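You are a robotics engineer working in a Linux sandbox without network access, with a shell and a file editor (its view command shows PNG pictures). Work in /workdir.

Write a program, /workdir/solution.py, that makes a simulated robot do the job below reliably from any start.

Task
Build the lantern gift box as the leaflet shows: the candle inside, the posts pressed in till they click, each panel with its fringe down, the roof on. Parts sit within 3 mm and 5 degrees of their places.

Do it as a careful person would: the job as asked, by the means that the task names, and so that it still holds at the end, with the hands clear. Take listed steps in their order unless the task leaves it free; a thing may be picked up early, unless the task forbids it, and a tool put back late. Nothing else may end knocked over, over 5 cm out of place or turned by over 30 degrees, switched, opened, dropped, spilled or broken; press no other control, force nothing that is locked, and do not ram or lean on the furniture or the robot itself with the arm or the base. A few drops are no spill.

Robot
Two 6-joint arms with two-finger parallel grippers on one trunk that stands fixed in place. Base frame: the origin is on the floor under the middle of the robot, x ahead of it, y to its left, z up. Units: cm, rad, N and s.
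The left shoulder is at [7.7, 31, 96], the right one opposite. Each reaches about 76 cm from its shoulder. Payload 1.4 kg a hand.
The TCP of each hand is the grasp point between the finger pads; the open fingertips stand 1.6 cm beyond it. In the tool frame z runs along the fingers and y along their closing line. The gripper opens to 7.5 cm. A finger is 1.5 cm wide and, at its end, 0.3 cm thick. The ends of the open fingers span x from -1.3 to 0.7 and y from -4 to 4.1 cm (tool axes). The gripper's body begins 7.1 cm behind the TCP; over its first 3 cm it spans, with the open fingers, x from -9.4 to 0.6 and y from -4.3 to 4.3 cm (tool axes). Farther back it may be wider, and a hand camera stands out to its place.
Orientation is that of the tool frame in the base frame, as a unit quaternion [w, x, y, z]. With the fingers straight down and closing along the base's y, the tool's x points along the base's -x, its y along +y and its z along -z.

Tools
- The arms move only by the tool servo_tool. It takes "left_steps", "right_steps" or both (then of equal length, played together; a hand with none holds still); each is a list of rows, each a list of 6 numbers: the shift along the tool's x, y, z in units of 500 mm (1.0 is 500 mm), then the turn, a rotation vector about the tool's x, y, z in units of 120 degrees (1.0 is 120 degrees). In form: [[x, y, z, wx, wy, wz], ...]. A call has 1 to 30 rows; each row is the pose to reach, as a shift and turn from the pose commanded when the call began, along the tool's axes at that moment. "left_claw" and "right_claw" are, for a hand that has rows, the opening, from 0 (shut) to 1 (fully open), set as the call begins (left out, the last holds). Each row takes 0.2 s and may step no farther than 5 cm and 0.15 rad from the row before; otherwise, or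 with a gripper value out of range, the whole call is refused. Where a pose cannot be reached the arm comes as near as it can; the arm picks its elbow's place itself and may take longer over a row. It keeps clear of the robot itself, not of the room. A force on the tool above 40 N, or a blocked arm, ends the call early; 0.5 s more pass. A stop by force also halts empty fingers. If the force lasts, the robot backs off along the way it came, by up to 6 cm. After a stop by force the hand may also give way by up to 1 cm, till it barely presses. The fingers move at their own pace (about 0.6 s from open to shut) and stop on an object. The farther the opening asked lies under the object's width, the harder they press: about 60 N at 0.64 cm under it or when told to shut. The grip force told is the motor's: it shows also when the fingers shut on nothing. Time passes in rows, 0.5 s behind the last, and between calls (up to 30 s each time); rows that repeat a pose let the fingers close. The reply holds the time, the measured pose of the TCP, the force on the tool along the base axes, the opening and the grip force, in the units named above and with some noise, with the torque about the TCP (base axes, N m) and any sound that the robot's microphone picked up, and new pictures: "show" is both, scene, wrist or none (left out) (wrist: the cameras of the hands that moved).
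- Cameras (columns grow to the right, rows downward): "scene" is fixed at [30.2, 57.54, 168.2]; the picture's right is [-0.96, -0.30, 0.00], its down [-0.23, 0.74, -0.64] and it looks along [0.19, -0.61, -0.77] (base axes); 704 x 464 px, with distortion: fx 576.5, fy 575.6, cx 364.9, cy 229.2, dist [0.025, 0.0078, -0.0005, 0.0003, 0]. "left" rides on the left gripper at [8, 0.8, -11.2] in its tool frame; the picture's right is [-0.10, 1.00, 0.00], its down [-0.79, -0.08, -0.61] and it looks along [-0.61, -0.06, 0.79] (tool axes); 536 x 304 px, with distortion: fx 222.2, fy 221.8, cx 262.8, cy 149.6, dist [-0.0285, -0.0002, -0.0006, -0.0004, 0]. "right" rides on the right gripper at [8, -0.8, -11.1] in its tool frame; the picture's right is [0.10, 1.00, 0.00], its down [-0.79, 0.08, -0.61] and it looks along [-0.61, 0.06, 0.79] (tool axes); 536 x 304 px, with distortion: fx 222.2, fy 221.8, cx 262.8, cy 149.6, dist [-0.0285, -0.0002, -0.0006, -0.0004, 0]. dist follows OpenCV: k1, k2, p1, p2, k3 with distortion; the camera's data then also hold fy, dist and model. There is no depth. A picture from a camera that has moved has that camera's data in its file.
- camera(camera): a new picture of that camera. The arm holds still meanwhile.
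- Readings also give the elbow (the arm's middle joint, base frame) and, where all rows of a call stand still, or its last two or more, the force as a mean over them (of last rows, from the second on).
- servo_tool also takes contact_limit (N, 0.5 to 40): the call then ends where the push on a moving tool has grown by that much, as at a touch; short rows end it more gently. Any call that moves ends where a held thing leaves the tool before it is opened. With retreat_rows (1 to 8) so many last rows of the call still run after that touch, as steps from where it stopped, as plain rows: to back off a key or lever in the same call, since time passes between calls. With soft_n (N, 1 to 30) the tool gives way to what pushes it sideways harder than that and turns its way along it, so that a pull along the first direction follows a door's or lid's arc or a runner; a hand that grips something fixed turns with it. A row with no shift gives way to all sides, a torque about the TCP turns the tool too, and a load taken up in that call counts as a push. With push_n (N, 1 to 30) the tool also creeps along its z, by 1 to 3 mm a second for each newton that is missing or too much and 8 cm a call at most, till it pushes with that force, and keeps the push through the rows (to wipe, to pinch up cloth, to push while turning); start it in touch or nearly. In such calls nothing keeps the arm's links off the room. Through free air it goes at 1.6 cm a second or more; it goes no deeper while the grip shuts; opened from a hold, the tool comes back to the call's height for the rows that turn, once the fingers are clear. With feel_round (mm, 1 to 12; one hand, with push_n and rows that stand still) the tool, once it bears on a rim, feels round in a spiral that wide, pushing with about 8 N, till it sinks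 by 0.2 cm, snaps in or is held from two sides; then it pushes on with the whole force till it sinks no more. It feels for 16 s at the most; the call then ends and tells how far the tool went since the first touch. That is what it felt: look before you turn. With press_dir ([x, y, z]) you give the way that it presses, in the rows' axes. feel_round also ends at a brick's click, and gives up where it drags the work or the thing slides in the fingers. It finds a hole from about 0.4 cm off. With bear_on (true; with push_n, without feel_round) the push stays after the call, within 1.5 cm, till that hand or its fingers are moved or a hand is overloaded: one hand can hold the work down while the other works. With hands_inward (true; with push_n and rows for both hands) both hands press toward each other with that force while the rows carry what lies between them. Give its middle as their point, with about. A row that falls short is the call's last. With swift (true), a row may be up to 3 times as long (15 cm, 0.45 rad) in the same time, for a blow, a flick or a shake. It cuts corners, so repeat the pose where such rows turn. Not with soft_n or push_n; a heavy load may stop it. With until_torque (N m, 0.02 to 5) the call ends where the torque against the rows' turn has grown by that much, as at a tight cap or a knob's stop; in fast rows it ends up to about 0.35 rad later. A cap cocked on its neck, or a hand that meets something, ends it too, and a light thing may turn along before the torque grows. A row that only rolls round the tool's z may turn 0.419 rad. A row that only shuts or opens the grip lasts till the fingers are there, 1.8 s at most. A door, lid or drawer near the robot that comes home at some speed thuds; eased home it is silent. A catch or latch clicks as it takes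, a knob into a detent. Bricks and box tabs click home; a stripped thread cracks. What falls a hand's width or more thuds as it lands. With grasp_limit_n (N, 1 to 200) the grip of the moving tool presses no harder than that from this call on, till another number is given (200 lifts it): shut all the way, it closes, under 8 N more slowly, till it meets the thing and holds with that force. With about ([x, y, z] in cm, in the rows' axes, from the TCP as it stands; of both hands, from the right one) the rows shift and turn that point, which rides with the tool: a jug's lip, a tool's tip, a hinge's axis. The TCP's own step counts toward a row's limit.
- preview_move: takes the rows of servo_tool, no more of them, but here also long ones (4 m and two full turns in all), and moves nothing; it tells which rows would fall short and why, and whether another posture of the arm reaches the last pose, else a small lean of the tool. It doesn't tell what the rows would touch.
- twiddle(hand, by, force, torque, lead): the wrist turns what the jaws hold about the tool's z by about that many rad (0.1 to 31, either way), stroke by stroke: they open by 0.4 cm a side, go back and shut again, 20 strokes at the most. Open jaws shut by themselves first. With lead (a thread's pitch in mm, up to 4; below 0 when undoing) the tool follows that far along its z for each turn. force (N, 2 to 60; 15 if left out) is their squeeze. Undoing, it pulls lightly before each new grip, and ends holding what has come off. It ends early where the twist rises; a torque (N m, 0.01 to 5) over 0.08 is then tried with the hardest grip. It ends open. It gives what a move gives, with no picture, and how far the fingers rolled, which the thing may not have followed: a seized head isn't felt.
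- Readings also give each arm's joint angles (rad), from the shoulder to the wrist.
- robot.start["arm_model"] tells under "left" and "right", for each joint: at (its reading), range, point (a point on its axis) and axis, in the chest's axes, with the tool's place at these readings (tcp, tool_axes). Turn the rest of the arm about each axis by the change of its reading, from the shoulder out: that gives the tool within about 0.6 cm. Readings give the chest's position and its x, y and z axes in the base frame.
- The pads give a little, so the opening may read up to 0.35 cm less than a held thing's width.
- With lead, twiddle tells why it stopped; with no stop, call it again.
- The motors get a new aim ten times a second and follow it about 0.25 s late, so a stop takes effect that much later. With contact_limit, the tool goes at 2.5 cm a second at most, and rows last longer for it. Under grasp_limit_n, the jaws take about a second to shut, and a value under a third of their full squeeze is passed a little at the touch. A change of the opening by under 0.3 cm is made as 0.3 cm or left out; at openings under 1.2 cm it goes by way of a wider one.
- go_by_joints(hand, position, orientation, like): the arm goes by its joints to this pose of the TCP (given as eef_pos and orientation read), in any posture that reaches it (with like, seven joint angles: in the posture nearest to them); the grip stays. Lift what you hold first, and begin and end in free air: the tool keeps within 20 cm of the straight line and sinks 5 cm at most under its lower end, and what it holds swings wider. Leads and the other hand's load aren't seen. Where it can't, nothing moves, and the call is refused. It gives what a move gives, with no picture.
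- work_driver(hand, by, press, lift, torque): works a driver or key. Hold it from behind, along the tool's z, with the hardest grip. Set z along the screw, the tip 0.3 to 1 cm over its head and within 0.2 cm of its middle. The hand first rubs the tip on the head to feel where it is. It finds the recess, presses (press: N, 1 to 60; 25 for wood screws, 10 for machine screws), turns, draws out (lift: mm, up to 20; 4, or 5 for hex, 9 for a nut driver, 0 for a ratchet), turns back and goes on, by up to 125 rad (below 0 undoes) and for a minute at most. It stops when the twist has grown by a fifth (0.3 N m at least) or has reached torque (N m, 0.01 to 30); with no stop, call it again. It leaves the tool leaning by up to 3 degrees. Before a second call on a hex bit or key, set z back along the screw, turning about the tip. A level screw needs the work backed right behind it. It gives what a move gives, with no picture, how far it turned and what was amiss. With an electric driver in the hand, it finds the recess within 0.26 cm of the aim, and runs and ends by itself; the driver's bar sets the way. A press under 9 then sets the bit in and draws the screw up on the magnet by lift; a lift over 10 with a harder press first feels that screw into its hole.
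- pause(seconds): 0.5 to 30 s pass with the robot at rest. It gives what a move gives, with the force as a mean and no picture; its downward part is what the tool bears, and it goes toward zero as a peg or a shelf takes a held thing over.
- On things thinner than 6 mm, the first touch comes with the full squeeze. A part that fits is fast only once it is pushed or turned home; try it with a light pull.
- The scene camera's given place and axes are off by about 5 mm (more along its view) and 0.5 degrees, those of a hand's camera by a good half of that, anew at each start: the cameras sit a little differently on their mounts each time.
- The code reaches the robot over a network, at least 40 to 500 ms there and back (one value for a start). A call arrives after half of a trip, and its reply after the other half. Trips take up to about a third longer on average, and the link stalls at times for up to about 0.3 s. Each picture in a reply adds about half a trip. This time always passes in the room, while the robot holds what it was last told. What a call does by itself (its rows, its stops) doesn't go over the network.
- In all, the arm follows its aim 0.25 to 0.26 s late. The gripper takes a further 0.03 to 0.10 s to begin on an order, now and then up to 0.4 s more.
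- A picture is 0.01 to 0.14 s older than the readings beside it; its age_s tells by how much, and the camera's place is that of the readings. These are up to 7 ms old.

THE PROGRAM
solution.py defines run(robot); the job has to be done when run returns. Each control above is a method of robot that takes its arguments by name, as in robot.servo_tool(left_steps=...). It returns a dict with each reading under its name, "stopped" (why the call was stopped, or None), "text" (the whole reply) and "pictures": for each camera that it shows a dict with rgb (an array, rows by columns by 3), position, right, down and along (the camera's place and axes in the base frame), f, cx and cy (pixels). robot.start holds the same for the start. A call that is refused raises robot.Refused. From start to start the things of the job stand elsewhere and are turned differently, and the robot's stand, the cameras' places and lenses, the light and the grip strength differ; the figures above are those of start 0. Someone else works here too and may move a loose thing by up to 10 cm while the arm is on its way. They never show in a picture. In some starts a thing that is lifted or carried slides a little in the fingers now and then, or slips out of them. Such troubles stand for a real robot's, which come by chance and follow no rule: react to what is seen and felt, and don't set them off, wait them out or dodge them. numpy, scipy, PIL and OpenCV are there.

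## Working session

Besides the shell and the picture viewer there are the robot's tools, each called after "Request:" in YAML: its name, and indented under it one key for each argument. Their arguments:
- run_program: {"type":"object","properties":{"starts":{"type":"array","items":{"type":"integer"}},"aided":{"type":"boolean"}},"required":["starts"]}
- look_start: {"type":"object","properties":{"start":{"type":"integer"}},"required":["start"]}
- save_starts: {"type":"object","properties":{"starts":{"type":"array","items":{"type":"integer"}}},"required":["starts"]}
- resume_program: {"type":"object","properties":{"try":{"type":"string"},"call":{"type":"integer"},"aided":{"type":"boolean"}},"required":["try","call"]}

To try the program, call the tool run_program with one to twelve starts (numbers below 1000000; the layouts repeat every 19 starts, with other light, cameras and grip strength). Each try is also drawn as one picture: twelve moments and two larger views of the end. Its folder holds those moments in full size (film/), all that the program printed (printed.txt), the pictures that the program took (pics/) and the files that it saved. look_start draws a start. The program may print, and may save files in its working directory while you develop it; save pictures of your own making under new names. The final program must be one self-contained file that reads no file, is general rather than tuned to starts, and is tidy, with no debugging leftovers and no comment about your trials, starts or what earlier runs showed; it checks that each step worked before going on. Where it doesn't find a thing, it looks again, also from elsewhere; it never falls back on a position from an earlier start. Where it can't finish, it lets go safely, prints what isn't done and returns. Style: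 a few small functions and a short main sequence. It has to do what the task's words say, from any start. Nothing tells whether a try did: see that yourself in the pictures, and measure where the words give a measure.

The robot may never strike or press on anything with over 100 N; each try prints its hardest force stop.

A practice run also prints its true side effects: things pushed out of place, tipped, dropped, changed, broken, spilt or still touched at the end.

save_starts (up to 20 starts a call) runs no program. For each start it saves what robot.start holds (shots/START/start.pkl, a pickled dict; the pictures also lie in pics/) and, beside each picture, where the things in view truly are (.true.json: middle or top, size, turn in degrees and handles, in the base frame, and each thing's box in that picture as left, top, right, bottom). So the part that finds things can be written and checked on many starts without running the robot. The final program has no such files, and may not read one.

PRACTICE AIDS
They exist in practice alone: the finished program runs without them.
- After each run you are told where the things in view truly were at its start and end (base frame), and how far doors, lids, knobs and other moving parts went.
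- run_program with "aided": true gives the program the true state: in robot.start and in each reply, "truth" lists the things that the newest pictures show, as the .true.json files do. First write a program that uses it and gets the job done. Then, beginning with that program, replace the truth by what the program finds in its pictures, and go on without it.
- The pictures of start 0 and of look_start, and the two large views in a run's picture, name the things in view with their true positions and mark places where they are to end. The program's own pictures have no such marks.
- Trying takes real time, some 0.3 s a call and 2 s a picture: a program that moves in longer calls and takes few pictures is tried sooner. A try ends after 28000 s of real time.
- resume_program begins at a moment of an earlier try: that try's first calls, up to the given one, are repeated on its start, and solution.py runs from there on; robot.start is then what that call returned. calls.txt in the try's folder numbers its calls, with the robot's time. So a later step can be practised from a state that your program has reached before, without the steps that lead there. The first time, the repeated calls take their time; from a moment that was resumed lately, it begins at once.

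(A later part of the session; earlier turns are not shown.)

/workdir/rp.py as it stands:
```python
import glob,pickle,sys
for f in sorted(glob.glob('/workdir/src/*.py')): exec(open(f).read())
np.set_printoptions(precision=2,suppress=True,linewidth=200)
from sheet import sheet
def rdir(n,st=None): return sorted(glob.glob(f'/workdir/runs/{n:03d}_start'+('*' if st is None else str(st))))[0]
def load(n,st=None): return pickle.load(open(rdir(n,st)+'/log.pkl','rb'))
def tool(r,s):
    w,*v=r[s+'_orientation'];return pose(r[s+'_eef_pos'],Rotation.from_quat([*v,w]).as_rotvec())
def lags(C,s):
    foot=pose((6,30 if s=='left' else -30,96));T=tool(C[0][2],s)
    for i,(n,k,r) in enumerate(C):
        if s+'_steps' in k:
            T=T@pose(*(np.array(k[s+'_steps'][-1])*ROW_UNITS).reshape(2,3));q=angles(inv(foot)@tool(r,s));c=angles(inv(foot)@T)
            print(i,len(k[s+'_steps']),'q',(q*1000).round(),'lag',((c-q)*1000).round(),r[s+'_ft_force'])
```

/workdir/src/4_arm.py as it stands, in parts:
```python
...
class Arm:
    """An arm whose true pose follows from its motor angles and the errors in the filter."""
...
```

Request:
run_program:
  starts: [200,216,217,218,219,220,221,222,223,224,225,226]
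  aided: true

```text
start 200: the program ran to its end; ended at 676 s after 314 calls; force stops 0; side effects: none; picture: runs/033_start200/film.png
truly, at the start (base frame, cm): lantern base middle [52.0, 9.5, 75.2], turned 33.0 degrees; battery candle middle [51.0, 46.1, 76.8], turned -34.0 degrees; lantern panel middle [44.0, 29.2, 79.6], turned -105.0 degrees; lantern panel middle [47.6, 28.3, 79.6], turned -105.0 degrees; lantern panel middle [51.1, 27.3, 79.6], turned -105.0 degrees; lantern panel middle [54.7, 26.4, 79.6], turned -105.0 degrees; lantern roof middle [60.2, -33.5, 77.5], turned 65.0 degrees; lantern post middle [47.1, -6.9, 80.5], turned -76.0 degrees; lantern post middle [52.5, -5.6, 80.5], turned -76.0 degrees; lantern post middle [48.4, -12.3, 80.5], turned -76.0 degrees; lantern post middle [53.8, -11.0, 80.5], turned -76.0 degrees; panel rack middle [49.3, 27.8, 75.2], turned -105.0 degrees; yellow gift soap middle [44.0, 76.5, 75.6], turned 0.0 degrees
truly, at the end (base frame, cm): lantern base middle [32.8, -0.3, 75.2], turned -1.0 degrees; battery candle middle [32.7, -0.3, 78.5], turned -148.0 degrees; lantern panel middle [32.8, 4.3, 81.2], turned 180.0 degrees; lantern panel middle [28.1, -0.2, 81.2], turned 90.0 degrees; lantern panel middle [32.8, -4.9, 81.2], turned 180.0 degrees; lantern panel middle [37.4, -0.4, 81.2], turned 89.0 degrees; lantern roof middle [32.8, -0.3, 89.1], turned 90.0 degrees; lantern post middle [37.4, 4.3, 80.7], turned -91.0 degrees; lantern post middle [28.1, -4.8, 80.7], turned 0.0 degrees; lantern post middle [28.2, 4.4, 80.7], turned -2.0 degrees; lantern post middle [37.3, -4.9, 80.7], turned -90.0 degrees; panel rack middle [49.1, 27.9, 75.2], turned -105.0 degrees
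Trouble: the roof has moved.
The lantern is built.

start 216: the program ran to its end; ended at 684 s after 327 calls; force stops 0; side effects: none; picture: runs/033_start216/film.png
truly, at the start (base frame, cm): lantern base middle [36.3, 10.5, 75.2], turned 78.0 degrees; battery candle middle [56.8, 19.4, 76.8], turned 104.0 degrees; lantern panel middle [38.2, 25.4, 79.6], turned -82.0 degrees; lantern panel middle [41.9, 25.9, 79.6], turned -82.0 degrees; lantern panel middle [45.6, 26.4, 79.6], turned -82.0 degrees; lantern panel middle [49.2, 27.0, 79.6], turned -82.0 degrees; lantern roof middle [46.0, -20.6, 77.5], turned 124.0 degrees; lantern post middle [48.9, 1.5, 80.5], turned -70.0 degrees; lantern post middle [54.1, 3.4, 80.5], turned -70.0 degrees; lantern post middle [50.8, -3.7, 80.5], turned -70.0 degrees; lantern post middle [56.0, -1.9, 80.5], turned -70.0 degrees; panel rack middle [43.7, 26.2, 75.2], turned -82.0 degrees; yellow gift soap middle [39.0, 81.5, 75.6], turned 0.0 degrees
truly, at the end (base frame, cm): lantern base middle [32.0, -4.6, 75.2], turned 2.0 degrees; battery candle middle [32.1, -4.4, 78.5], turned -9.0 degrees; lantern panel middle [36.7, -4.5, 81.2], turned -88.0 degrees; lantern panel middle [31.9, 0.0, 81.2], turned 2.0 degrees; lantern panel middle [27.4, -4.7, 81.2], turned -88.0 degrees; lantern panel middle [32.1, -9.2, 81.2], turned 2.0 degrees; lantern roof middle [32.1, -4.6, 89.1], turned -178.0 degrees; lantern post middle [36.7, -9.0, 80.7], turned 1.0 degrees; lantern post middle [27.3, -0.1, 80.7], turned -89.0 degrees; lantern post middle [36.5, 0.2, 80.7], turned 1.0 degrees; lantern post middle [27.5, -9.3, 80.7], turned 2.0 degrees; panel rack middle [43.5, 26.1, 75.2], turned -82.0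 degrees
The panel missed its seat.
The lantern is built.

start 217: the program ran to its end; ended at 780 s after 330 calls; force stops 0; side effects: none; picture: runs/033_start217/film.png
truly, at the start (base frame, cm): lantern base middle [44.2, 1.3, 75.2], turned -114.0 degrees; battery candle middle [51.0, 45.1, 76.8], turned 46.0 degrees; lantern panel middle [41.8, 23.4, 79.6], turned -125.0 degrees; lantern panel middle [44.8, 21.3, 79.6], turned -125.0 degrees; lantern panel middle [47.9, 19.1, 79.6], turned -125.0 degrees; lantern panel middle [50.9, 17.0, 79.6], turned -125.0 degrees; lantern roof middle [45.3, -32.1, 77.5], turned 0.0 degrees; lantern post middle [50.4, -12.5, 80.5], turned -87.0 degrees; lantern post middle [56.0, -12.2, 80.5], turned -87.0 degrees; lantern post middle [50.7, -18.1, 80.5], turned -87.0 degrees; lantern post middle [56.3, -17.8, 80.5], turned -87.0 degrees; yellow gift soap middle [39.0, 71.5, 75.6], turned 0.0 degrees; panel rack middle [46.3, 20.2, 75.2], turned -125.0 degrees; red gift tray right inner wall middle [37.0, 81.7, 74.1], turned to 0.0 degrees (shut 90.0, open 0.0)
truly, at the end (base frame, cm): lantern base middle [36.5, -0.3, 75.2], turned -89.0 degrees; battery candle middle [36.5, -0.3, 78.5], turned 24.0 degrees; lantern panel middle [36.5, 4.3, 81.2], turned -179.0 degrees; lantern panel middle [31.9, -0.4, 81.2], turned 91.0 degrees; lantern panel middle [36.6, -4.9, 81.2], turned -180.0 degrees; lantern panel middle [41.1, -0.2, 81.2], turned 90.0 degrees; lantern roof middle [36.5, -0.4, 89.1], turned 91.0 degrees; lantern post middle [41.1, 4.3, 80.7], turned -179.0 degrees; lantern post middle [31.9, -4.9, 80.7], turned 1.0 degrees; lantern post middle [41.1, -4.9, 80.7], turned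 -89.0 degrees; lantern post middle [31.9, 4.3, 80.7], turned 0.0 degrees; yellow gift soap middle [39.0, 71.5, 75.6], turned 0.0 degrees; red gift tray right inner wall middle [37.0, 81.7, 74.1], turned to 0.0 degrees (shut 90.0, open 0.0); red gift tray right wall top middle [37.0, 84.5, 74.1], turned to 0.0 degrees (shut 90.0, open 0.0)
truly, parts that move: red gift tray right inner wall turns from 90 (shut) to 0 (open) degrees: 0 at the start, 0 to 0 on the way, 0 at the end; red gift tray right front ear turns from 90 (shut) to 0 (open) degrees: 0 at the start, 0 to 0 on the way, 0 at the end; red gift tray right wall top turns from 90 (shut) to 0 (open) degrees: 0 at the start, 0 to 0 on the way, 0 at the end; red gift tray right back ear turns from 90 (shut) to 0 (open) degrees: 0 at the start, 0 to 0 on the way, 0 at the end
Trouble: the base slipped out.
The panel missed its seat.
The lantern is built.

start 218: the program ran to its end; ended at 716 s after 329 calls; force stops 0; side effects: none; picture: runs/033_start218/film.png
truly, at the start (base frame, cm): lantern base middle [63.8, 5.4, 75.2], turned -92.0 degrees; battery candle middle [52.0, -4.0, 76.8], turned 85.0 degrees; lantern panel middle [38.8, 17.8, 79.6], turned -102.0 degrees; lantern panel middle [42.5, 17.0, 79.6], turned -102.0 degrees; lantern panel middle [46.1, 16.2, 79.6], turned -102.0 degrees; lantern panel middle [49.7, 15.5, 79.6], turned -102.0 degrees; lantern roof middle [57.1, -39.7, 77.5], turned 73.0 degrees; lantern post middle [49.8, -16.4, 80.5], turned -104.0 degrees; lantern post middle [55.3, -17.8, 80.5], turned -104.0 degrees; lantern post middle [48.4, -21.8, 80.5], turned -104.0 degrees; lantern post middle [53.9, -23.2, 80.5], turned -104.0 degrees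; post stand middle [51.9, -19.8, 75.1], turned -104.0 degrees; yellow gift soap middle [44.0, 66.5, 75.6], turned 0.0 degrees; panel rack middle [44.3, 16.6, 75.2], turned -102.0 degrees; red gift tray right inner wall middle [42.0, 76.7, 74.1], turned to 0.0 degrees (shut 90.0, open 0.0)
truly, at the end (base frame, cm): lantern base middle [40.2, 0.9, 75.2], turned -92.0 degrees; lantern panel middle [40.3, 5.5, 81.2], turned -2.0 degrees; lantern panel middle [35.6, 1.1, 81.2], turned -92.0 degrees; lantern panel middle [40.0, -3.6, 81.2], turned -2.0 degrees; lantern panel middle [44.7, 0.8, 81.2], turned -92.0 degrees; lantern roof middle [40.1, 0.9, 89.1], turned 88.0 degrees; lantern post middle [44.6, -3.8, 80.7], turned 178.0 degrees; lantern post middle [44.9, 5.4, 80.7], turned -92.0 degrees; lantern post middle [35.4, -3.5, 80.7], turned -92.0 degrees; lantern post middle [35.7, 5.7, 80.7], turned -3.0 degrees
truly, parts that move: red gift tray right inner wall turns from 90 (shut) to 0 (open) degrees: 0 at the start, 0 to 0 on the way, 0 at the end; red gift tray right front ear turns from 90 (shut) to 0 (open) degrees: 0 at the start, 0 to 0 on the way, 0 at the end; red gift tray right wall top turns from 90 (shut) to 0 (open) degrees: 0 at the start, 0 to 0 on the way, 0 at the end; red gift tray right outer wall turns from 90 (shut) to 0 (open) degrees: 0 at the start, 0 to 0 on the way, 0 at the end
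Trouble: the base has moved.
The candle missed its seat.
The candle missed its seat.
The lantern is built.

start 219: the program ran to its end; ended at 615 s after 280 calls; force stops 0; side effects: none; picture: runs/033_start219/film.png
truly, at the start (base frame, cm): lantern base middle [52.0, 9.5, 75.2], turned 33.0 degrees; battery candle middle [51.0, 46.1, 76.8], turned -34.0 degrees; lantern panel middle [44.0, 29.2, 79.6], turned -105.0 degrees; lantern panel middle [47.6, 28.3, 79.6], turned -105.0 degrees; lantern panel middle [51.1, 27.3, 79.6], turned -105.0 degrees; lantern panel middle [54.7, 26.4, 79.6], turned -105.0 degrees; lantern roof middle [60.2, -33.5, 77.5], turned 65.0 degrees; lantern post middle [47.1, -6.9, 80.5], turned -76.0 degrees; lantern post middle [52.5, -5.6, 80.5], turned -76.0 degrees; lantern post middle [48.4, -12.3, 80.5], turned -76.0 degrees; lantern post middle [53.8, -11.0, 80.5], turned -76.0 degrees; panel rack middle [49.3, 27.8, 75.2], turned -105.0 degrees; yellow gift soap middle [44.0, 76.5, 75.6], turned 0.0 degrees
truly, at the end (base frame, cm): lantern base middle [32.7, -0.4, 75.2], turned 0.0 degrees; battery candle middle [32.8, -0.3, 78.5], turned -143.0 degrees; lantern panel middle [32.7, 4.1, 81.2], turned 180.0 degrees; lantern panel middle [28.1, -0.4, 81.2], turned 90.0 degrees; lantern panel middle [32.6, -5.0, 81.2], turned 180.0 degrees; lantern panel middle [37.3, -0.4, 81.2], turned 90.0 degrees; lantern roof middle [32.6, -0.4, 89.1], turned 90.0 degrees; lantern post middle [37.3, 4.2, 80.7], turned -89.0 degrees; lantern post middle [28.1, -5.0, 80.7], turned -1.0 degrees; lantern post middle [28.1, 4.2, 80.7], turned 0.0 degrees; lantern post middle [37.3, -5.0, 80.7], turned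 -90.0 degrees; panel rack middle [49.1, 27.9, 75.2], turned -105.0 degrees
The lantern is built.

start 220: the program ran to its end; ended at 654 s after 304 calls; force stops 0; side effects: none; picture: runs/033_start220/film.png
truly, at the start (base frame, cm): lantern base middle [54.2, 4.1, 75.2], turned -51.0 degrees; battery candle middle [47.8, 47.0, 76.8], turned 62.0 degrees; lantern panel middle [40.3, 21.3, 79.6], turned -68.0 degrees; lantern panel middle [43.7, 22.7, 79.6], turned -68.0 degrees; lantern panel middle [47.1, 24.1, 79.6], turned -68.0 degrees; lantern panel middle [50.6, 25.4, 79.6], turned -68.0 degrees; lantern roof middle [57.5, -36.6, 77.5], turned 99.0 degrees; lantern post middle [49.6, -10.6, 80.5], turned -98.0 degrees; lantern post middle [55.1, -11.3, 80.5], turned -98.0 degrees; lantern post middle [48.8, -16.1, 80.5], turned -98.0 degrees; lantern post middle [54.4, -16.9, 80.5], turned -98.0 degrees; panel rack middle [45.4, 23.4, 75.2], turned -68.0 degrees; post stand middle [52.0, -13.7, 75.1], turned -98.0 degrees
truly, at the end (base frame, cm): lantern base middle [36.3, 0.9, 75.2], turned -90.0 degrees; battery candle middle [36.4, 0.8, 78.5], turned -50.0 degrees; lantern panel middle [36.3, 5.5, 81.2], turned 0.0 degrees; lantern panel middle [31.7, 0.8, 81.2], turned -90.0 degrees; lantern panel middle [36.3, -3.7, 81.2], turned 0.0 degrees; lantern panel middle [41.0, 0.9, 81.2], turned -90.0 degrees; lantern roof middle [36.4, 0.9, 89.1], turned -179.0 degrees; lantern post middle [31.7, 5.5, 80.7], turned -90.0 degrees; lantern post middle [31.8, -3.8, 80.7], turned 0.0 degrees; lantern post middle [41.0, -3.7, 80.7], turned -90.0 degrees; lantern post middle [40.9, 5.5, 80.7], turned -89.0 degrees; panel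 rack middle [45.1, 23.3, 75.2], turned -67.0 degrees
truly, parts that move: red gift tray right front ear turns from 90 (shut) to 0 (open) degrees: 0 at the start, 0 to 0 on the way, 0 at the end; red gift tray right inner wall turns from 90 (shut) to 0 (open) degrees: 0 at the start, 0 to 0 on the way, 0 at the end
The post missed its seat.
The lantern is built.

start 221: the program ran to its end; ended at 780 s after 353 calls; force stops 0; side effects: none; picture: runs/033_start221/film.png
truly, at the start (base frame, cm): lantern base middle [46.7, -5.0, 75.2], turned -5.0 degrees; battery candle middle [61.0, 18.4, 76.8], turned 91.0 degrees; lantern panel middle [40.5, 14.5, 79.6], turned -77.0 degrees; lantern panel middle [44.1, 15.3, 79.6], turned -77.0 degrees; lantern panel middle [47.7, 16.1, 79.6], turned -77.0 degrees; lantern panel middle [51.3, 17.0, 79.6], turned -77.0 degrees; lantern roof middle [65.5, -4.8, 77.5], turned 5.0 degrees; lantern post middle [54.2, -18.2, 80.5], turned -117.0 degrees; lantern post middle [59.1, -20.7, 80.5], turned -117.0 degrees; lantern post middle [51.6, -23.1, 80.5], turned -117.0 degrees; lantern post middle [56.6, -25.7, 80.5], turned -117.0 degrees; yellow gift soap middle [44.0, 66.5, 75.6], turned 0.0 degrees; panel rack middle [45.9, 15.7, 75.2], turned -77.0 degrees; red gift tray right inner wall middle [42.0, 76.7, 74.1], turned to 0.0 degrees (shut 90.0, open 0.0)
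truly, at the end (base frame, cm): lantern base middle [36.0, -1.7, 75.2], turned 0.0 degrees; battery candle middle [35.9, -1.7, 78.5], turned -78.0 degrees; lantern panel middle [35.9, 2.9, 81.2], turned 0.0 degrees; lantern panel middle [31.4, -1.8, 81.2], turned -90.0 degrees; lantern panel middle [36.0, -6.3, 81.2], turned 0.0 degrees; lantern panel middle [40.6, -1.7, 81.2], turned -90.0 degrees; lantern roof middle [36.0, -1.7, 89.1], turned 0.0 degrees; lantern post middle [40.6, -6.3, 80.7], turned -90.0 degrees; lantern post middle [31.4, -6.3, 80.7], turned 1.0 degrees; lantern post middle [40.6, 2.9, 80.7], turned -89.0 degrees; lantern post middle [31.4, 2.9, 80.7], turned 1.0 degrees; yellow gift soap middle [44.0, 66.5, 75.6], turned 0.0 degrees; red gift tray right front ear middle [32.4, 82.0, 74.1], turned to 0.0 degrees (shut 90.0, open 0.0); red gift tray right inner wall middle [42.0, 76.7, 74.1], turned to 0.0 degrees (shut 90.0, open 0.0); red gift tray right wall top middle [42.0, 79.5, 74.1], turned to 0.0 degrees (shut 90.0, open 0.0); red gift tray right outer wall middle [42.0, 82.3, 74.1], turned to 0.0 degrees (shut 90.0, open 0.0)
truly, parts that move: red gift tray right inner wall turns from 90 (shut) to 0 (open) degrees: 0 at the start, 0 to 0 on the way, 0 at the end; red gift tray right front ear turns from 90 (shut) to 0 (open) degrees: 0 at the start, 0 to 0 on the way, 0 at the end; red gift tray right wall top turns from 90 (shut) to 0 (open) degrees: 0 at the start, 0 to 0 on the way, 0 at the end; red gift tray right outer wall turns from 90 (shut) to 0 (open) degrees: 0 at the start, 0 to 0 on the way, 0 at the end
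Trouble: the candle has moved.
The panel missed its seat.
The panel missed its seat.
The lantern is built.

start 222: the program ran to its end; ended at 807 s after 320 calls; force stops 0; side effects: none; picture: runs/033_start222/film.png
truly, at the start (base frame, cm): lantern base middle [41.6, 4.3, 75.2], turned 178.0 degrees; battery candle middle [58.7, 30.3, 76.8], turned 28.0 degrees; lantern panel middle [40.5, 27.2, 79.6], turned -118.0 degrees; lantern panel middle [43.7, 25.5, 79.6], turned -118.0 degrees; lantern panel middle [47.0, 23.8, 79.6], turned -118.0 degrees; lantern panel middle [50.3, 22.0, 79.6], turned -118.0 degrees; lantern roof middle [41.9, -30.4, 77.5], turned 146.0 degrees; lantern post middle [63.5, 0.3, 80.5], turned -94.0 degrees; lantern post middle [69.1, -0.1, 80.5], turned -94.0 degrees; lantern post middle [63.1, -5.3, 80.5], turned -94.0 degrees; lantern post middle [68.7, -5.7, 80.5], turned -94.0 degrees; panel rack middle [45.4, 24.6, 75.2], turned -118.0 degrees; yellow gift soap middle [44.0, 76.5, 75.6], turned 0.0 degrees
truly, at the end (base frame, cm): lantern base middle [35.0, -0.1, 75.2], turned 179.0 degrees; battery candle middle [35.0, -0.1, 78.5], turned 64.0 degrees; lantern panel middle [35.1, 4.5, 81.2], turned 180.0 degrees; lantern panel middle [30.4, -0.1, 81.2], turned 89.0 degrees; lantern panel middle [34.9, -4.7, 81.2], turned 179.0 degrees; lantern panel middle [39.7, -0.2, 81.2], turned 89.0 degrees; lantern roof middle [35.1, -0.1, 89.1], turned 179.0 degrees; lantern post middle [39.7, 4.5, 80.7], turned -1.0 degrees; lantern post middle [39.6, -4.7, 80.7], turned -1.0 degrees; lantern post middle [30.4, -4.6, 80.7], turned 0.0 degrees; lantern post middle [30.5, 4.6, 80.7], turned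 -1.0 degrees; panel rack middle [45.2, 24.7, 75.2], turned -118.0 degrees
The lantern is built.

start 223: the program ran to its end; ended at 768 s after 349 calls; force stops 0; side effects: none; picture: runs/033_start223/film.png
truly, at the start (base frame, cm): lantern base middle [52.0, 9.1, 75.2], turned -173.0 degrees; battery candle middle [68.2, 34.4, 76.8], turned -138.0 degrees; lantern panel middle [47.4, 31.7, 79.6], turned -118.0 degrees; lantern panel middle [50.6, 29.9, 79.6], turned -118.0 degrees; lantern panel middle [53.9, 28.2, 79.6], turned -118.0 degrees; lantern panel middle [57.2, 26.4, 79.6], turned -118.0 degrees; lantern roof middle [52.6, -26.3, 77.5], turned -46.0 degrees; lantern post middle [50.3, -6.6, 80.5], turned -80.0 degrees; lantern post middle [55.8, -5.7, 80.5], turned -80.0 degrees; lantern post middle [51.2, -12.2, 80.5], turned -80.0 degrees; lantern post middle [56.7, -11.2, 80.5], turned -80.0 degrees; panel rack middle [52.3, 29.1, 75.2], turned -118.0 degrees; yellow gift soap middle [44.0, 76.5, 75.6], turned 0.0 degrees
truly, at the end (base frame, cm): lantern base middle [35.7, 0.2, 75.2], turned 179.0 degrees; battery candle middle [35.8, 0.1, 78.5], turned 169.0 degrees; lantern panel middle [35.7, 4.8, 81.2], turned 179.0 degrees; lantern panel middle [31.1, 0.2, 81.2], turned 89.0 degrees; lantern panel middle [35.6, -4.4, 81.2], turned 179.0 degrees; lantern panel middle [40.3, 0.1, 81.2], turned 89.0 degrees; lantern roof middle [35.6, 0.2, 89.1], turned -1.0 degrees; lantern post middle [31.0, -4.4, 80.7], turned -1.0 degrees; lantern post middle [40.2, -4.5, 80.7], turned -90.0 degrees; lantern post middle [40.3, 4.7, 80.7], turned -1.0 degrees; lantern post middle [31.1, 4.8, 80.7], turned -1.0 degrees
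Trouble: the base has moved.
The lantern is built.

start 224: the program ran to its end; ended at 654 s after 322 calls; force stops 0; side effects: none; picture: runs/033_start224/film.png
truly, at the start (base frame, cm): lantern base middle [51.7, 7.8, 75.2], turned 112.0 degrees; battery candle middle [54.2, 41.5, 76.8], turned -39.0 degrees; lantern panel middle [39.7, 24.6, 79.6], turned -75.0 degrees; lantern panel middle [43.3, 25.5, 79.6], turned -75.0 degrees; lantern panel middle [46.9, 26.5, 79.6], turned -75.0 degrees; lantern panel middle [50.5, 27.5, 79.6], turned -75.0 degrees; lantern roof middle [34.4, -23.1, 77.5], turned -25.0 degrees; lantern post middle [52.7, -8.1, 80.5], turned -63.0 degrees; lantern post middle [57.7, -5.5, 80.5], turned -63.0 degrees; lantern post middle [55.3, -13.1, 80.5], turned -63.0 degrees; lantern post middle [60.3, -10.5, 80.5], turned -63.0 degrees; panel rack middle [45.1, 26.0, 75.2], turned -75.0 degrees; post stand middle [56.5, -9.3, 75.1], turned -63.0 degrees
truly, at the end (base frame, cm): lantern base middle [35.9, -0.3, 75.2], turned 90.0 degrees; battery candle middle [35.9, -0.3, 78.5], turned -154.0 degrees; lantern panel middle [35.9, 4.2, 81.2], turned 0.0 degrees; lantern panel middle [31.2, -0.4, 81.2], turned -90.0 degrees; lantern panel middle [35.8, -4.9, 81.2], turned 0.0 degrees; lantern panel middle [40.5, -0.3, 81.2], turned -90.0 degrees; lantern roof middle [35.9, -0.4, 89.1], turned 0.0 degrees; lantern post middle [40.5, 4.3, 80.7], turned 0.0 degrees; lantern post middle [31.3, 4.3, 80.7], turned -1.0 degrees; lantern post middle [40.4, -4.9, 80.7], turned -90.0 degrees; lantern post middle [31.2, -4.9, 80.7], turned 0.0 degrees; panel rack middle [44.5, 25.9, 75.2], turned -75.0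 degrees
The panel missed its seat.
The panel missed its seat.
The panel missed its seat.
The lantern is built.

start 225: the program ran to its end; ended at 622 s after 304 calls; force stops 0; side effects: none; picture: runs/033_start225/film.png
truly, at the start (base frame, cm): lantern base middle [48.8, -3.4, 75.2], turned -25.0 degrees; battery candle middle [50.1, 33.9, 76.8], turned -12.0 degrees; lantern panel middle [51.6, 18.1, 79.6], turned -104.0 degrees; lantern panel middle [55.2, 17.2, 79.6], turned -104.0 degrees; lantern panel middle [58.8, 16.3, 79.6], turned -104.0 degrees; lantern panel middle [62.4, 15.3, 79.6], turned -104.0 degrees; lantern roof middle [50.6, -39.0, 77.5], turned -29.0 degrees; lantern post middle [48.4, -16.6, 80.5], turned -92.0 degrees; lantern post middle [54.0, -16.7, 80.5], turned -92.0 degrees; lantern post middle [48.3, -22.2, 80.5], turned -92.0 degrees; lantern post middle [53.8, -22.3, 80.5], turned -92.0 degrees; yellow gift soap middle [39.0, 66.5, 75.6], turned 0.0 degrees; red gift tray right inner wall middle [37.0, 76.7, 74.1], turned to 0.0 degrees (shut 90.0, open 0.0); red gift tray right wall top middle [37.0, 79.5, 74.1], turned to 0.0 degrees (shut 90.0, open 0.0); panel rack middle [57.0, 16.7, 75.2], turned -104.0 degrees; red gift tray right front ear middle [27.4, 82.0, 74.1], turned to 0.0 degrees (shut 90.0, open 0.0)
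truly, at the end (base frame, cm): lantern base middle [35.6, -0.1, 75.2], turned 1.0 degrees; battery candle middle [35.6, 0.0, 78.5], turned -94.0 degrees; lantern panel middle [40.2, -0.1, 81.2], turned -89.0 degrees; lantern panel middle [35.6, 4.5, 81.2], turned -179.0 degrees; lantern panel middle [31.0, -0.2, 81.2], turned 91.0 degrees; lantern panel middle [35.6, -4.7, 81.2], turned 1.0 degrees; lantern roof middle [35.6, -0.1, 89.1], turned 1.0 degrees; lantern post middle [31.0, -4.7, 80.7], turned 0.0 degrees; lantern post middle [30.9, 4.5, 80.7], turned 0.0 degrees; lantern post middle [40.2, -4.6, 80.7], turned 0.0 degrees; lantern post middle [40.1, 4.6, 80.7], turned 0.0 degrees; yellow gift soap middle [39.0, 66.5, 75.6], turned 0.0 degrees; red gift tray right inner wall middle [37.0, 76.7, 74.1], turned to 0.0 degrees (shut 90.0, open 0.0); red gift tray right front ear middle [27.4, 82.0, 74.1], turned to 0.0 degrees (shut 90.0, open 0.0); red gift tray right wall top middle [37.0, 79.5, 74.1], turned to 0.0 degrees (shut 90.0, open 0.0); red gift tray right outer wall middle [37.0, 82.3, 74.1], turned to 0.0 degrees (shut 90.0, open 0.0)
truly, parts that move: red gift tray right inner wall turns from 90 (shut) to 0 (open) degrees: 0 at the start, 0 to 0 on the way, 0 at the end; red gift tray right wall top turns from 90 (shut) to 0 (open) degrees: 0 at the start, 0 to 0 on the way, 0 at the end; red gift tray right front ear turns from 90 (shut) to 0 (open) degrees: 0 at the start, 0 to 0 on the way, 0 at the end; red gift tray right outer wall turns from 90 (shut) to 0 (open) degrees: 0 at the start, 0 to 0 on the way, 0 at the end
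The lantern is built.

start 226: the program ran to its end; ended at 645 s after 315 calls; force stops 0; side effects: none; picture: runs/033_start226/film.png
truly, at the start (base frame, cm): lantern base middle [52.6, 0.9, 75.2], turned 176.0 degrees; battery candle middle [37.4, 26.8, 76.8], turned -2.0 degrees; lantern panel middle [52.0, 16.0, 79.6], turned -69.0 degrees; lantern panel middle [55.5, 17.3, 79.6], turned -69.0 degrees; lantern panel middle [58.9, 18.6, 79.6], turned -69.0 degrees; lantern panel middle [62.4, 20.0, 79.6], turned -69.0 degrees; lantern roof middle [41.0, -38.8, 77.5], turned -151.0 degrees; lantern post middle [45.7, -14.4, 80.5], turned -103.0 degrees; lantern post middle [51.2, -15.7, 80.5], turned -103.0 degrees; lantern post middle [44.4, -19.8, 80.5], turned -103.0 degrees; lantern post middle [49.9, -21.1, 80.5], turned -103.0 degrees; yellow gift soap middle [39.0, 66.5, 75.6], turned 0.0 degrees; red gift tray right inner wall middle [37.0, 76.7, 74.1], turned to 0.0 degrees (shut 90.0, open 0.0); red gift tray right wall top middle [37.0, 79.5, 74.1], turned to 0.0 degrees (shut 90.0, open 0.0); panel rack middle [57.2, 18.0, 75.2], turned -69.0 degrees; red gift tray right front ear middle [27.4, 82.0, 74.1], turned to 0.0 degrees (shut 90.0, open 0.0)
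truly, at the end (base frame, cm): lantern base middle [36.7, -0.6, 75.2], turned 90.0 degrees; battery candle middle [36.7, -0.7, 78.5], turned -86.0 degrees; lantern panel middle [36.6, -5.2, 81.2], turned 0.0 degrees; lantern panel middle [41.3, -0.6, 81.2], turned -90.0 degrees; lantern panel middle [36.7, 4.0, 81.2], turned 0.0 degrees; lantern panel middle [32.0, -0.5, 81.2], turned -90.0 degrees; lantern roof middle [36.7, -0.6, 89.1], turned -90.0 degrees; lantern post middle [41.3, -5.2, 80.7], turned -180.0 degrees; lantern post middle [32.1, 4.0, 80.7], turned -1.0 degrees; lantern post middle [32.1, -5.2, 80.7], turned 0.0 degrees; lantern post middle [41.3, 4.0, 80.7], turned -90.0 degrees; yellow gift soap middle [39.0, 66.5, 75.6], turned 0.0 degrees
truly, parts that move: red gift tray right inner wall turns from 90 (shut) to 0 (open) degrees: 0 at the start, 0 to 0 on the way, 0 at the end; red gift tray right wall top turns from 90 (shut) to 0 (open) degrees: 0 at the start, 0 to 0 on the way, 0 at the end; red gift tray right front ear turns from 90 (shut) to 0 (open) degrees: 0 at the start, 0 to 0 on the way, 0 at the end; red gift tray right outer wall turns from 90 (shut) to 0 (open) degrees: 0 at the start, 0 to 0 on the way, 0 at the end
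The post missed its seat.
The lantern is built.
```

```bash
cd /workdir && rm -rf src_033 && cp -r src src_033 && python3 ok.py 033; sed -n '/PLAN.*candle/,/PLAN.*post/p' runs/033_start218/out.txt | cut -c1-170 | head -80
```

```text
033_start200 10 worst 0.11 cm tilt 0 rack 0.2cm 0° stand 0.4cm -1°
033_start216 10 worst 0.22 cm tilt 0 rack 0.2cm 0° stand 2.1cm -3°
033_start217 10 worst 0.11 cm tilt 0 rack 0.3cm -1° stand 0.5cm -1°
033_start218 10 worst 0.11 cm tilt 0 stand 0.4cm 0° rack 0.2cm 0°
033_start219 10 worst 0.14 cm tilt 0 rack 0.2cm 0° stand 0.4cm -1°
033_start220 10 worst 0.14 cm tilt 0 rack 0.3cm 1° stand 0.5cm 1°
033_start221 10 worst 0.10 cm tilt 0 rack 0.4cm 0° stand 0.6cm 0°
033_start222 10 worst 0.11 cm tilt 0 rack 0.2cm 0° stand 2.1cm 0°
033_start223 10 worst 0.14 cm tilt 0 rack 0.3cm 0° stand 1.6cm 0°
033_start224 10 worst 0.14 cm tilt 0 rack 0.6cm 0° stand 0.7cm 0°
033_start225 10 worst 0.11 cm tilt 0 rack 2.3cm -1° stand 0.6cm 0°
033_start226 10 worst 0.14 cm tilt 0 rack 2.3cm 0° stand 0.4cm -1°
PLAN 45 t123 candle right 0.37 lean 20 install [53.45 -3.45] [0. 0.]
  look 51 r ba1.00 st1.00 ra0.98 ca0.92
  settle 52 x1 0.23
  look 53 r ba1.00 st1.00 ra0.98 ca0.88
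  look 55 r ba0.98 st0.93 ra0.98 ca0.77
  took candle 4.00 [-0.24  0.   -0.31 -0.19 -0.41  0.26]
    trials [0.91]
  look 58 r ba0.98 st0.96 ra0.99 ca0.91 held [ 0.04  0.   -0.02 -0.05  0.01  0.  ]
    trials [0.92]
  look 60 r ba0.98 st0.97 ra0.91 ca0.92 held [ 0.03  0.   -0.04 -0.1  -0.06  0.01]
  settle 63 x3 0.18
    trials [0.89]
  look 64 r ba0.96 st0.95 ra0.98 ca0.89 held [ 0.04  0.   -0.03 -0.12 -0.2   0.01]
  settle 66 x2 0.04
    trials [0.9]
  look 67 r ba0.97 st0.96 ra0.97 ca0.90 held [ 0.04  0.   -0.03 -0.13 -0.38  0.01]
  settle 69 x2 0.08
    trials [0.87 0.86]
  look 70 r ba0.96 st0.96 ra0.98 ca0.87 held [ 0.04  0.   -0.03 -0.13 -0.53 -0.  ]
  hover [-0.07 -0.01  1.48  0.26 -0.11  0.14] aim [0. 0.] drift [0. 0.]
  down [-0.1  -0.04  0.79  0.24 -0.12  0.24]
    trials [0.86 0.88]
  look 72 r ba0.97 st0.94 ra0.98 ca0.86 held [ 0.06 -0.   -0.04 -0.15 -0.75  0.01]
  end [-0.15 -0.03  0.8   0.38 -0.22  0.31]
    trials [0.12 0.8 ]
  look 77 l ba0.80 st1.00 ra0.87 ca0.80 held [-0.18  0.    0.2  -0.16 -2.14  0.01]
    trials [0.88]
  look 78 l ba0.80 st0.98 ra0.89 ca0.88 held [-0.28  0.    0.08 -0.18 -1.34  0.01]
  settle 79 x1 0.07
    trials [0.66 0.89]
  look 80 r ba0.97 st1.00 ra0.98 ca0.89 held [ 0.02 -0.    0.02  0.02 -2.31  0.06]
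  settle 81 x1 0.10
    trials [0.88 0.86]
  look 82 r ba0.95 st0.99 ra0.98 ca0.88 held [ 0.05 -0.01 -0.02  0.04 -2.25  0.04]
  hover [ 0.11  0.08  1.37 -0.    0.31  0.1 ] aim [0. 0.] drift [-0.06 -0.02]
  down [ 0.14  0.24  0.98  0.44 -0.2   0.1 ]
    trials [0.85 0.81]
  look 84 r ba0.98 st0.98 ra0.97 ca0.85 held [ 0.07 -0.01 -0.04  0.09 -2.34  0.14]
  end [ 0.24  0.18  1.01  0.48 -0.24 -0.14]
    trials [0.53 0.89]
  look 88 l ba0.81 st1.00 ra0.88 ca0.89 held [-0.1  -0.    0.13  0.09 -1.98  0.15]
  settle 89 x1 0.09
    trials [0.8  0.85]
  look 90 r ba0.98 st0.98 ra0.98 ca0.80 held [-0.01 -0.    0.11  0.05 -3.06  0.13]
  settle 91 x1 0.11
    trials [0.87 0.89]
  look 92 r ba0.96 st0.97 ra0.99 ca0.87 held [ 0.01 -0.01  0.07  0.1  -2.95 -0.02]
  settle 93 x1 0.08
    trials [0.89]
  look 94 r ba0.97 st0.97 ra0.98 ca0.89 held [ 0.03 -0.01  0.04  0.09 -3.06 -0.1 ]
  hover [-0.14 -0.19  1.5   0.41 -0.3  -0.19] aim [-0.13 -0.07] drift [0.03 0.12]
  down [-0.12 -0.19  0.23 -0.18  0.15  0.12]
    trials [0.79 0.71]
  look 97 r ba0.96 st0.97 ra0.99 ca0.79 held [ 0.02 -0.01 -0.    0.11 -2.65  0.06]
  end [-0.08 -0.01  0.31  0.12  0.38  0.04]
  look 100 r ba0.92 st1.00 ra0.97
  left at [ 0.04  0.05  0.05 -0.3  -0.05 -0.01] 0.84
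PLAN 100 t229 post right 0.36 lean 25 install [ 56.94 -17.32] [4.6 4.6]
```

View /workdir/runs/033_start224/film.png

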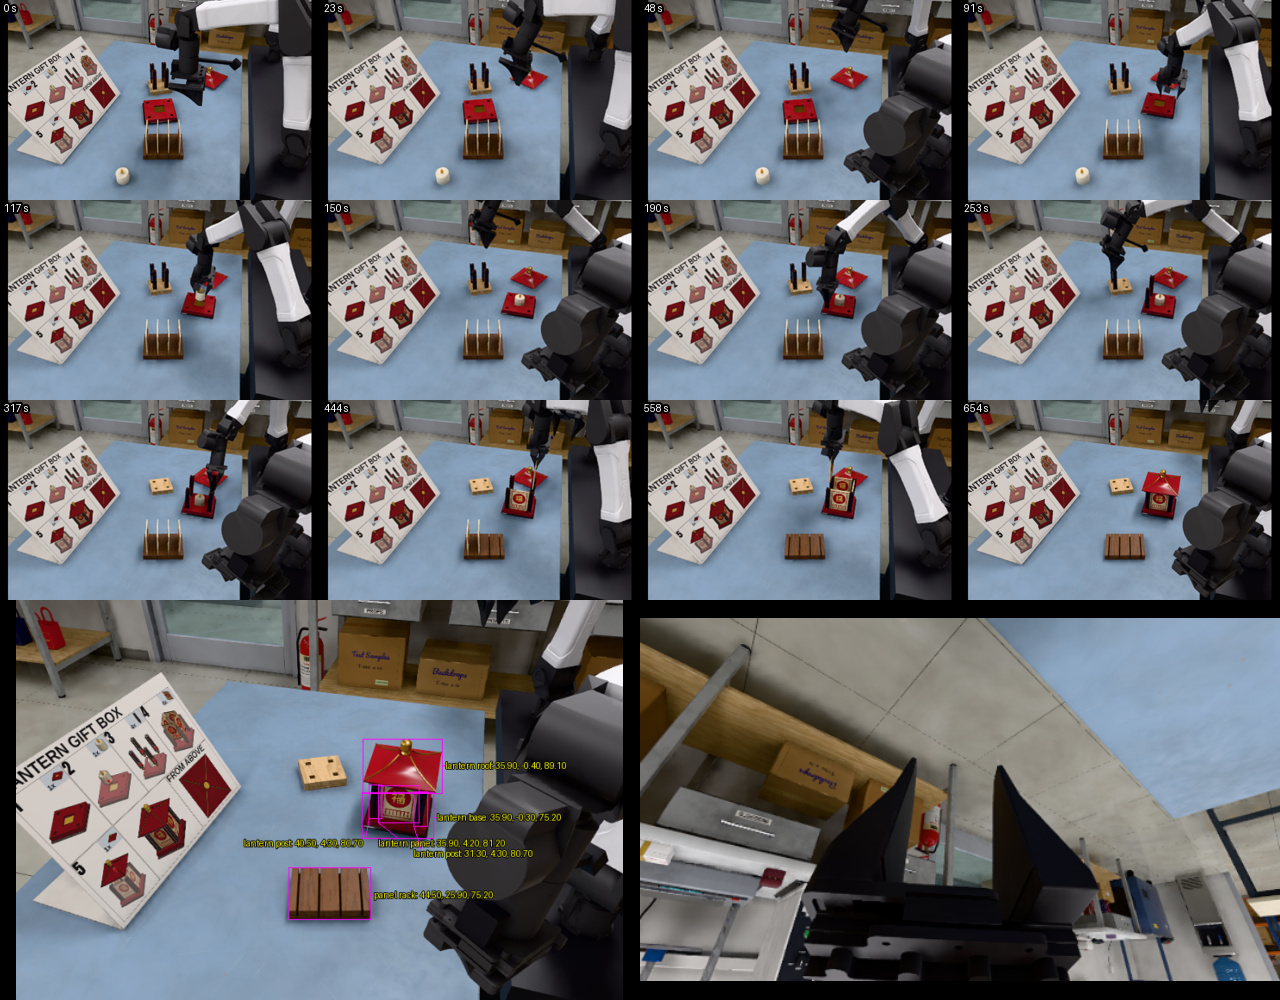

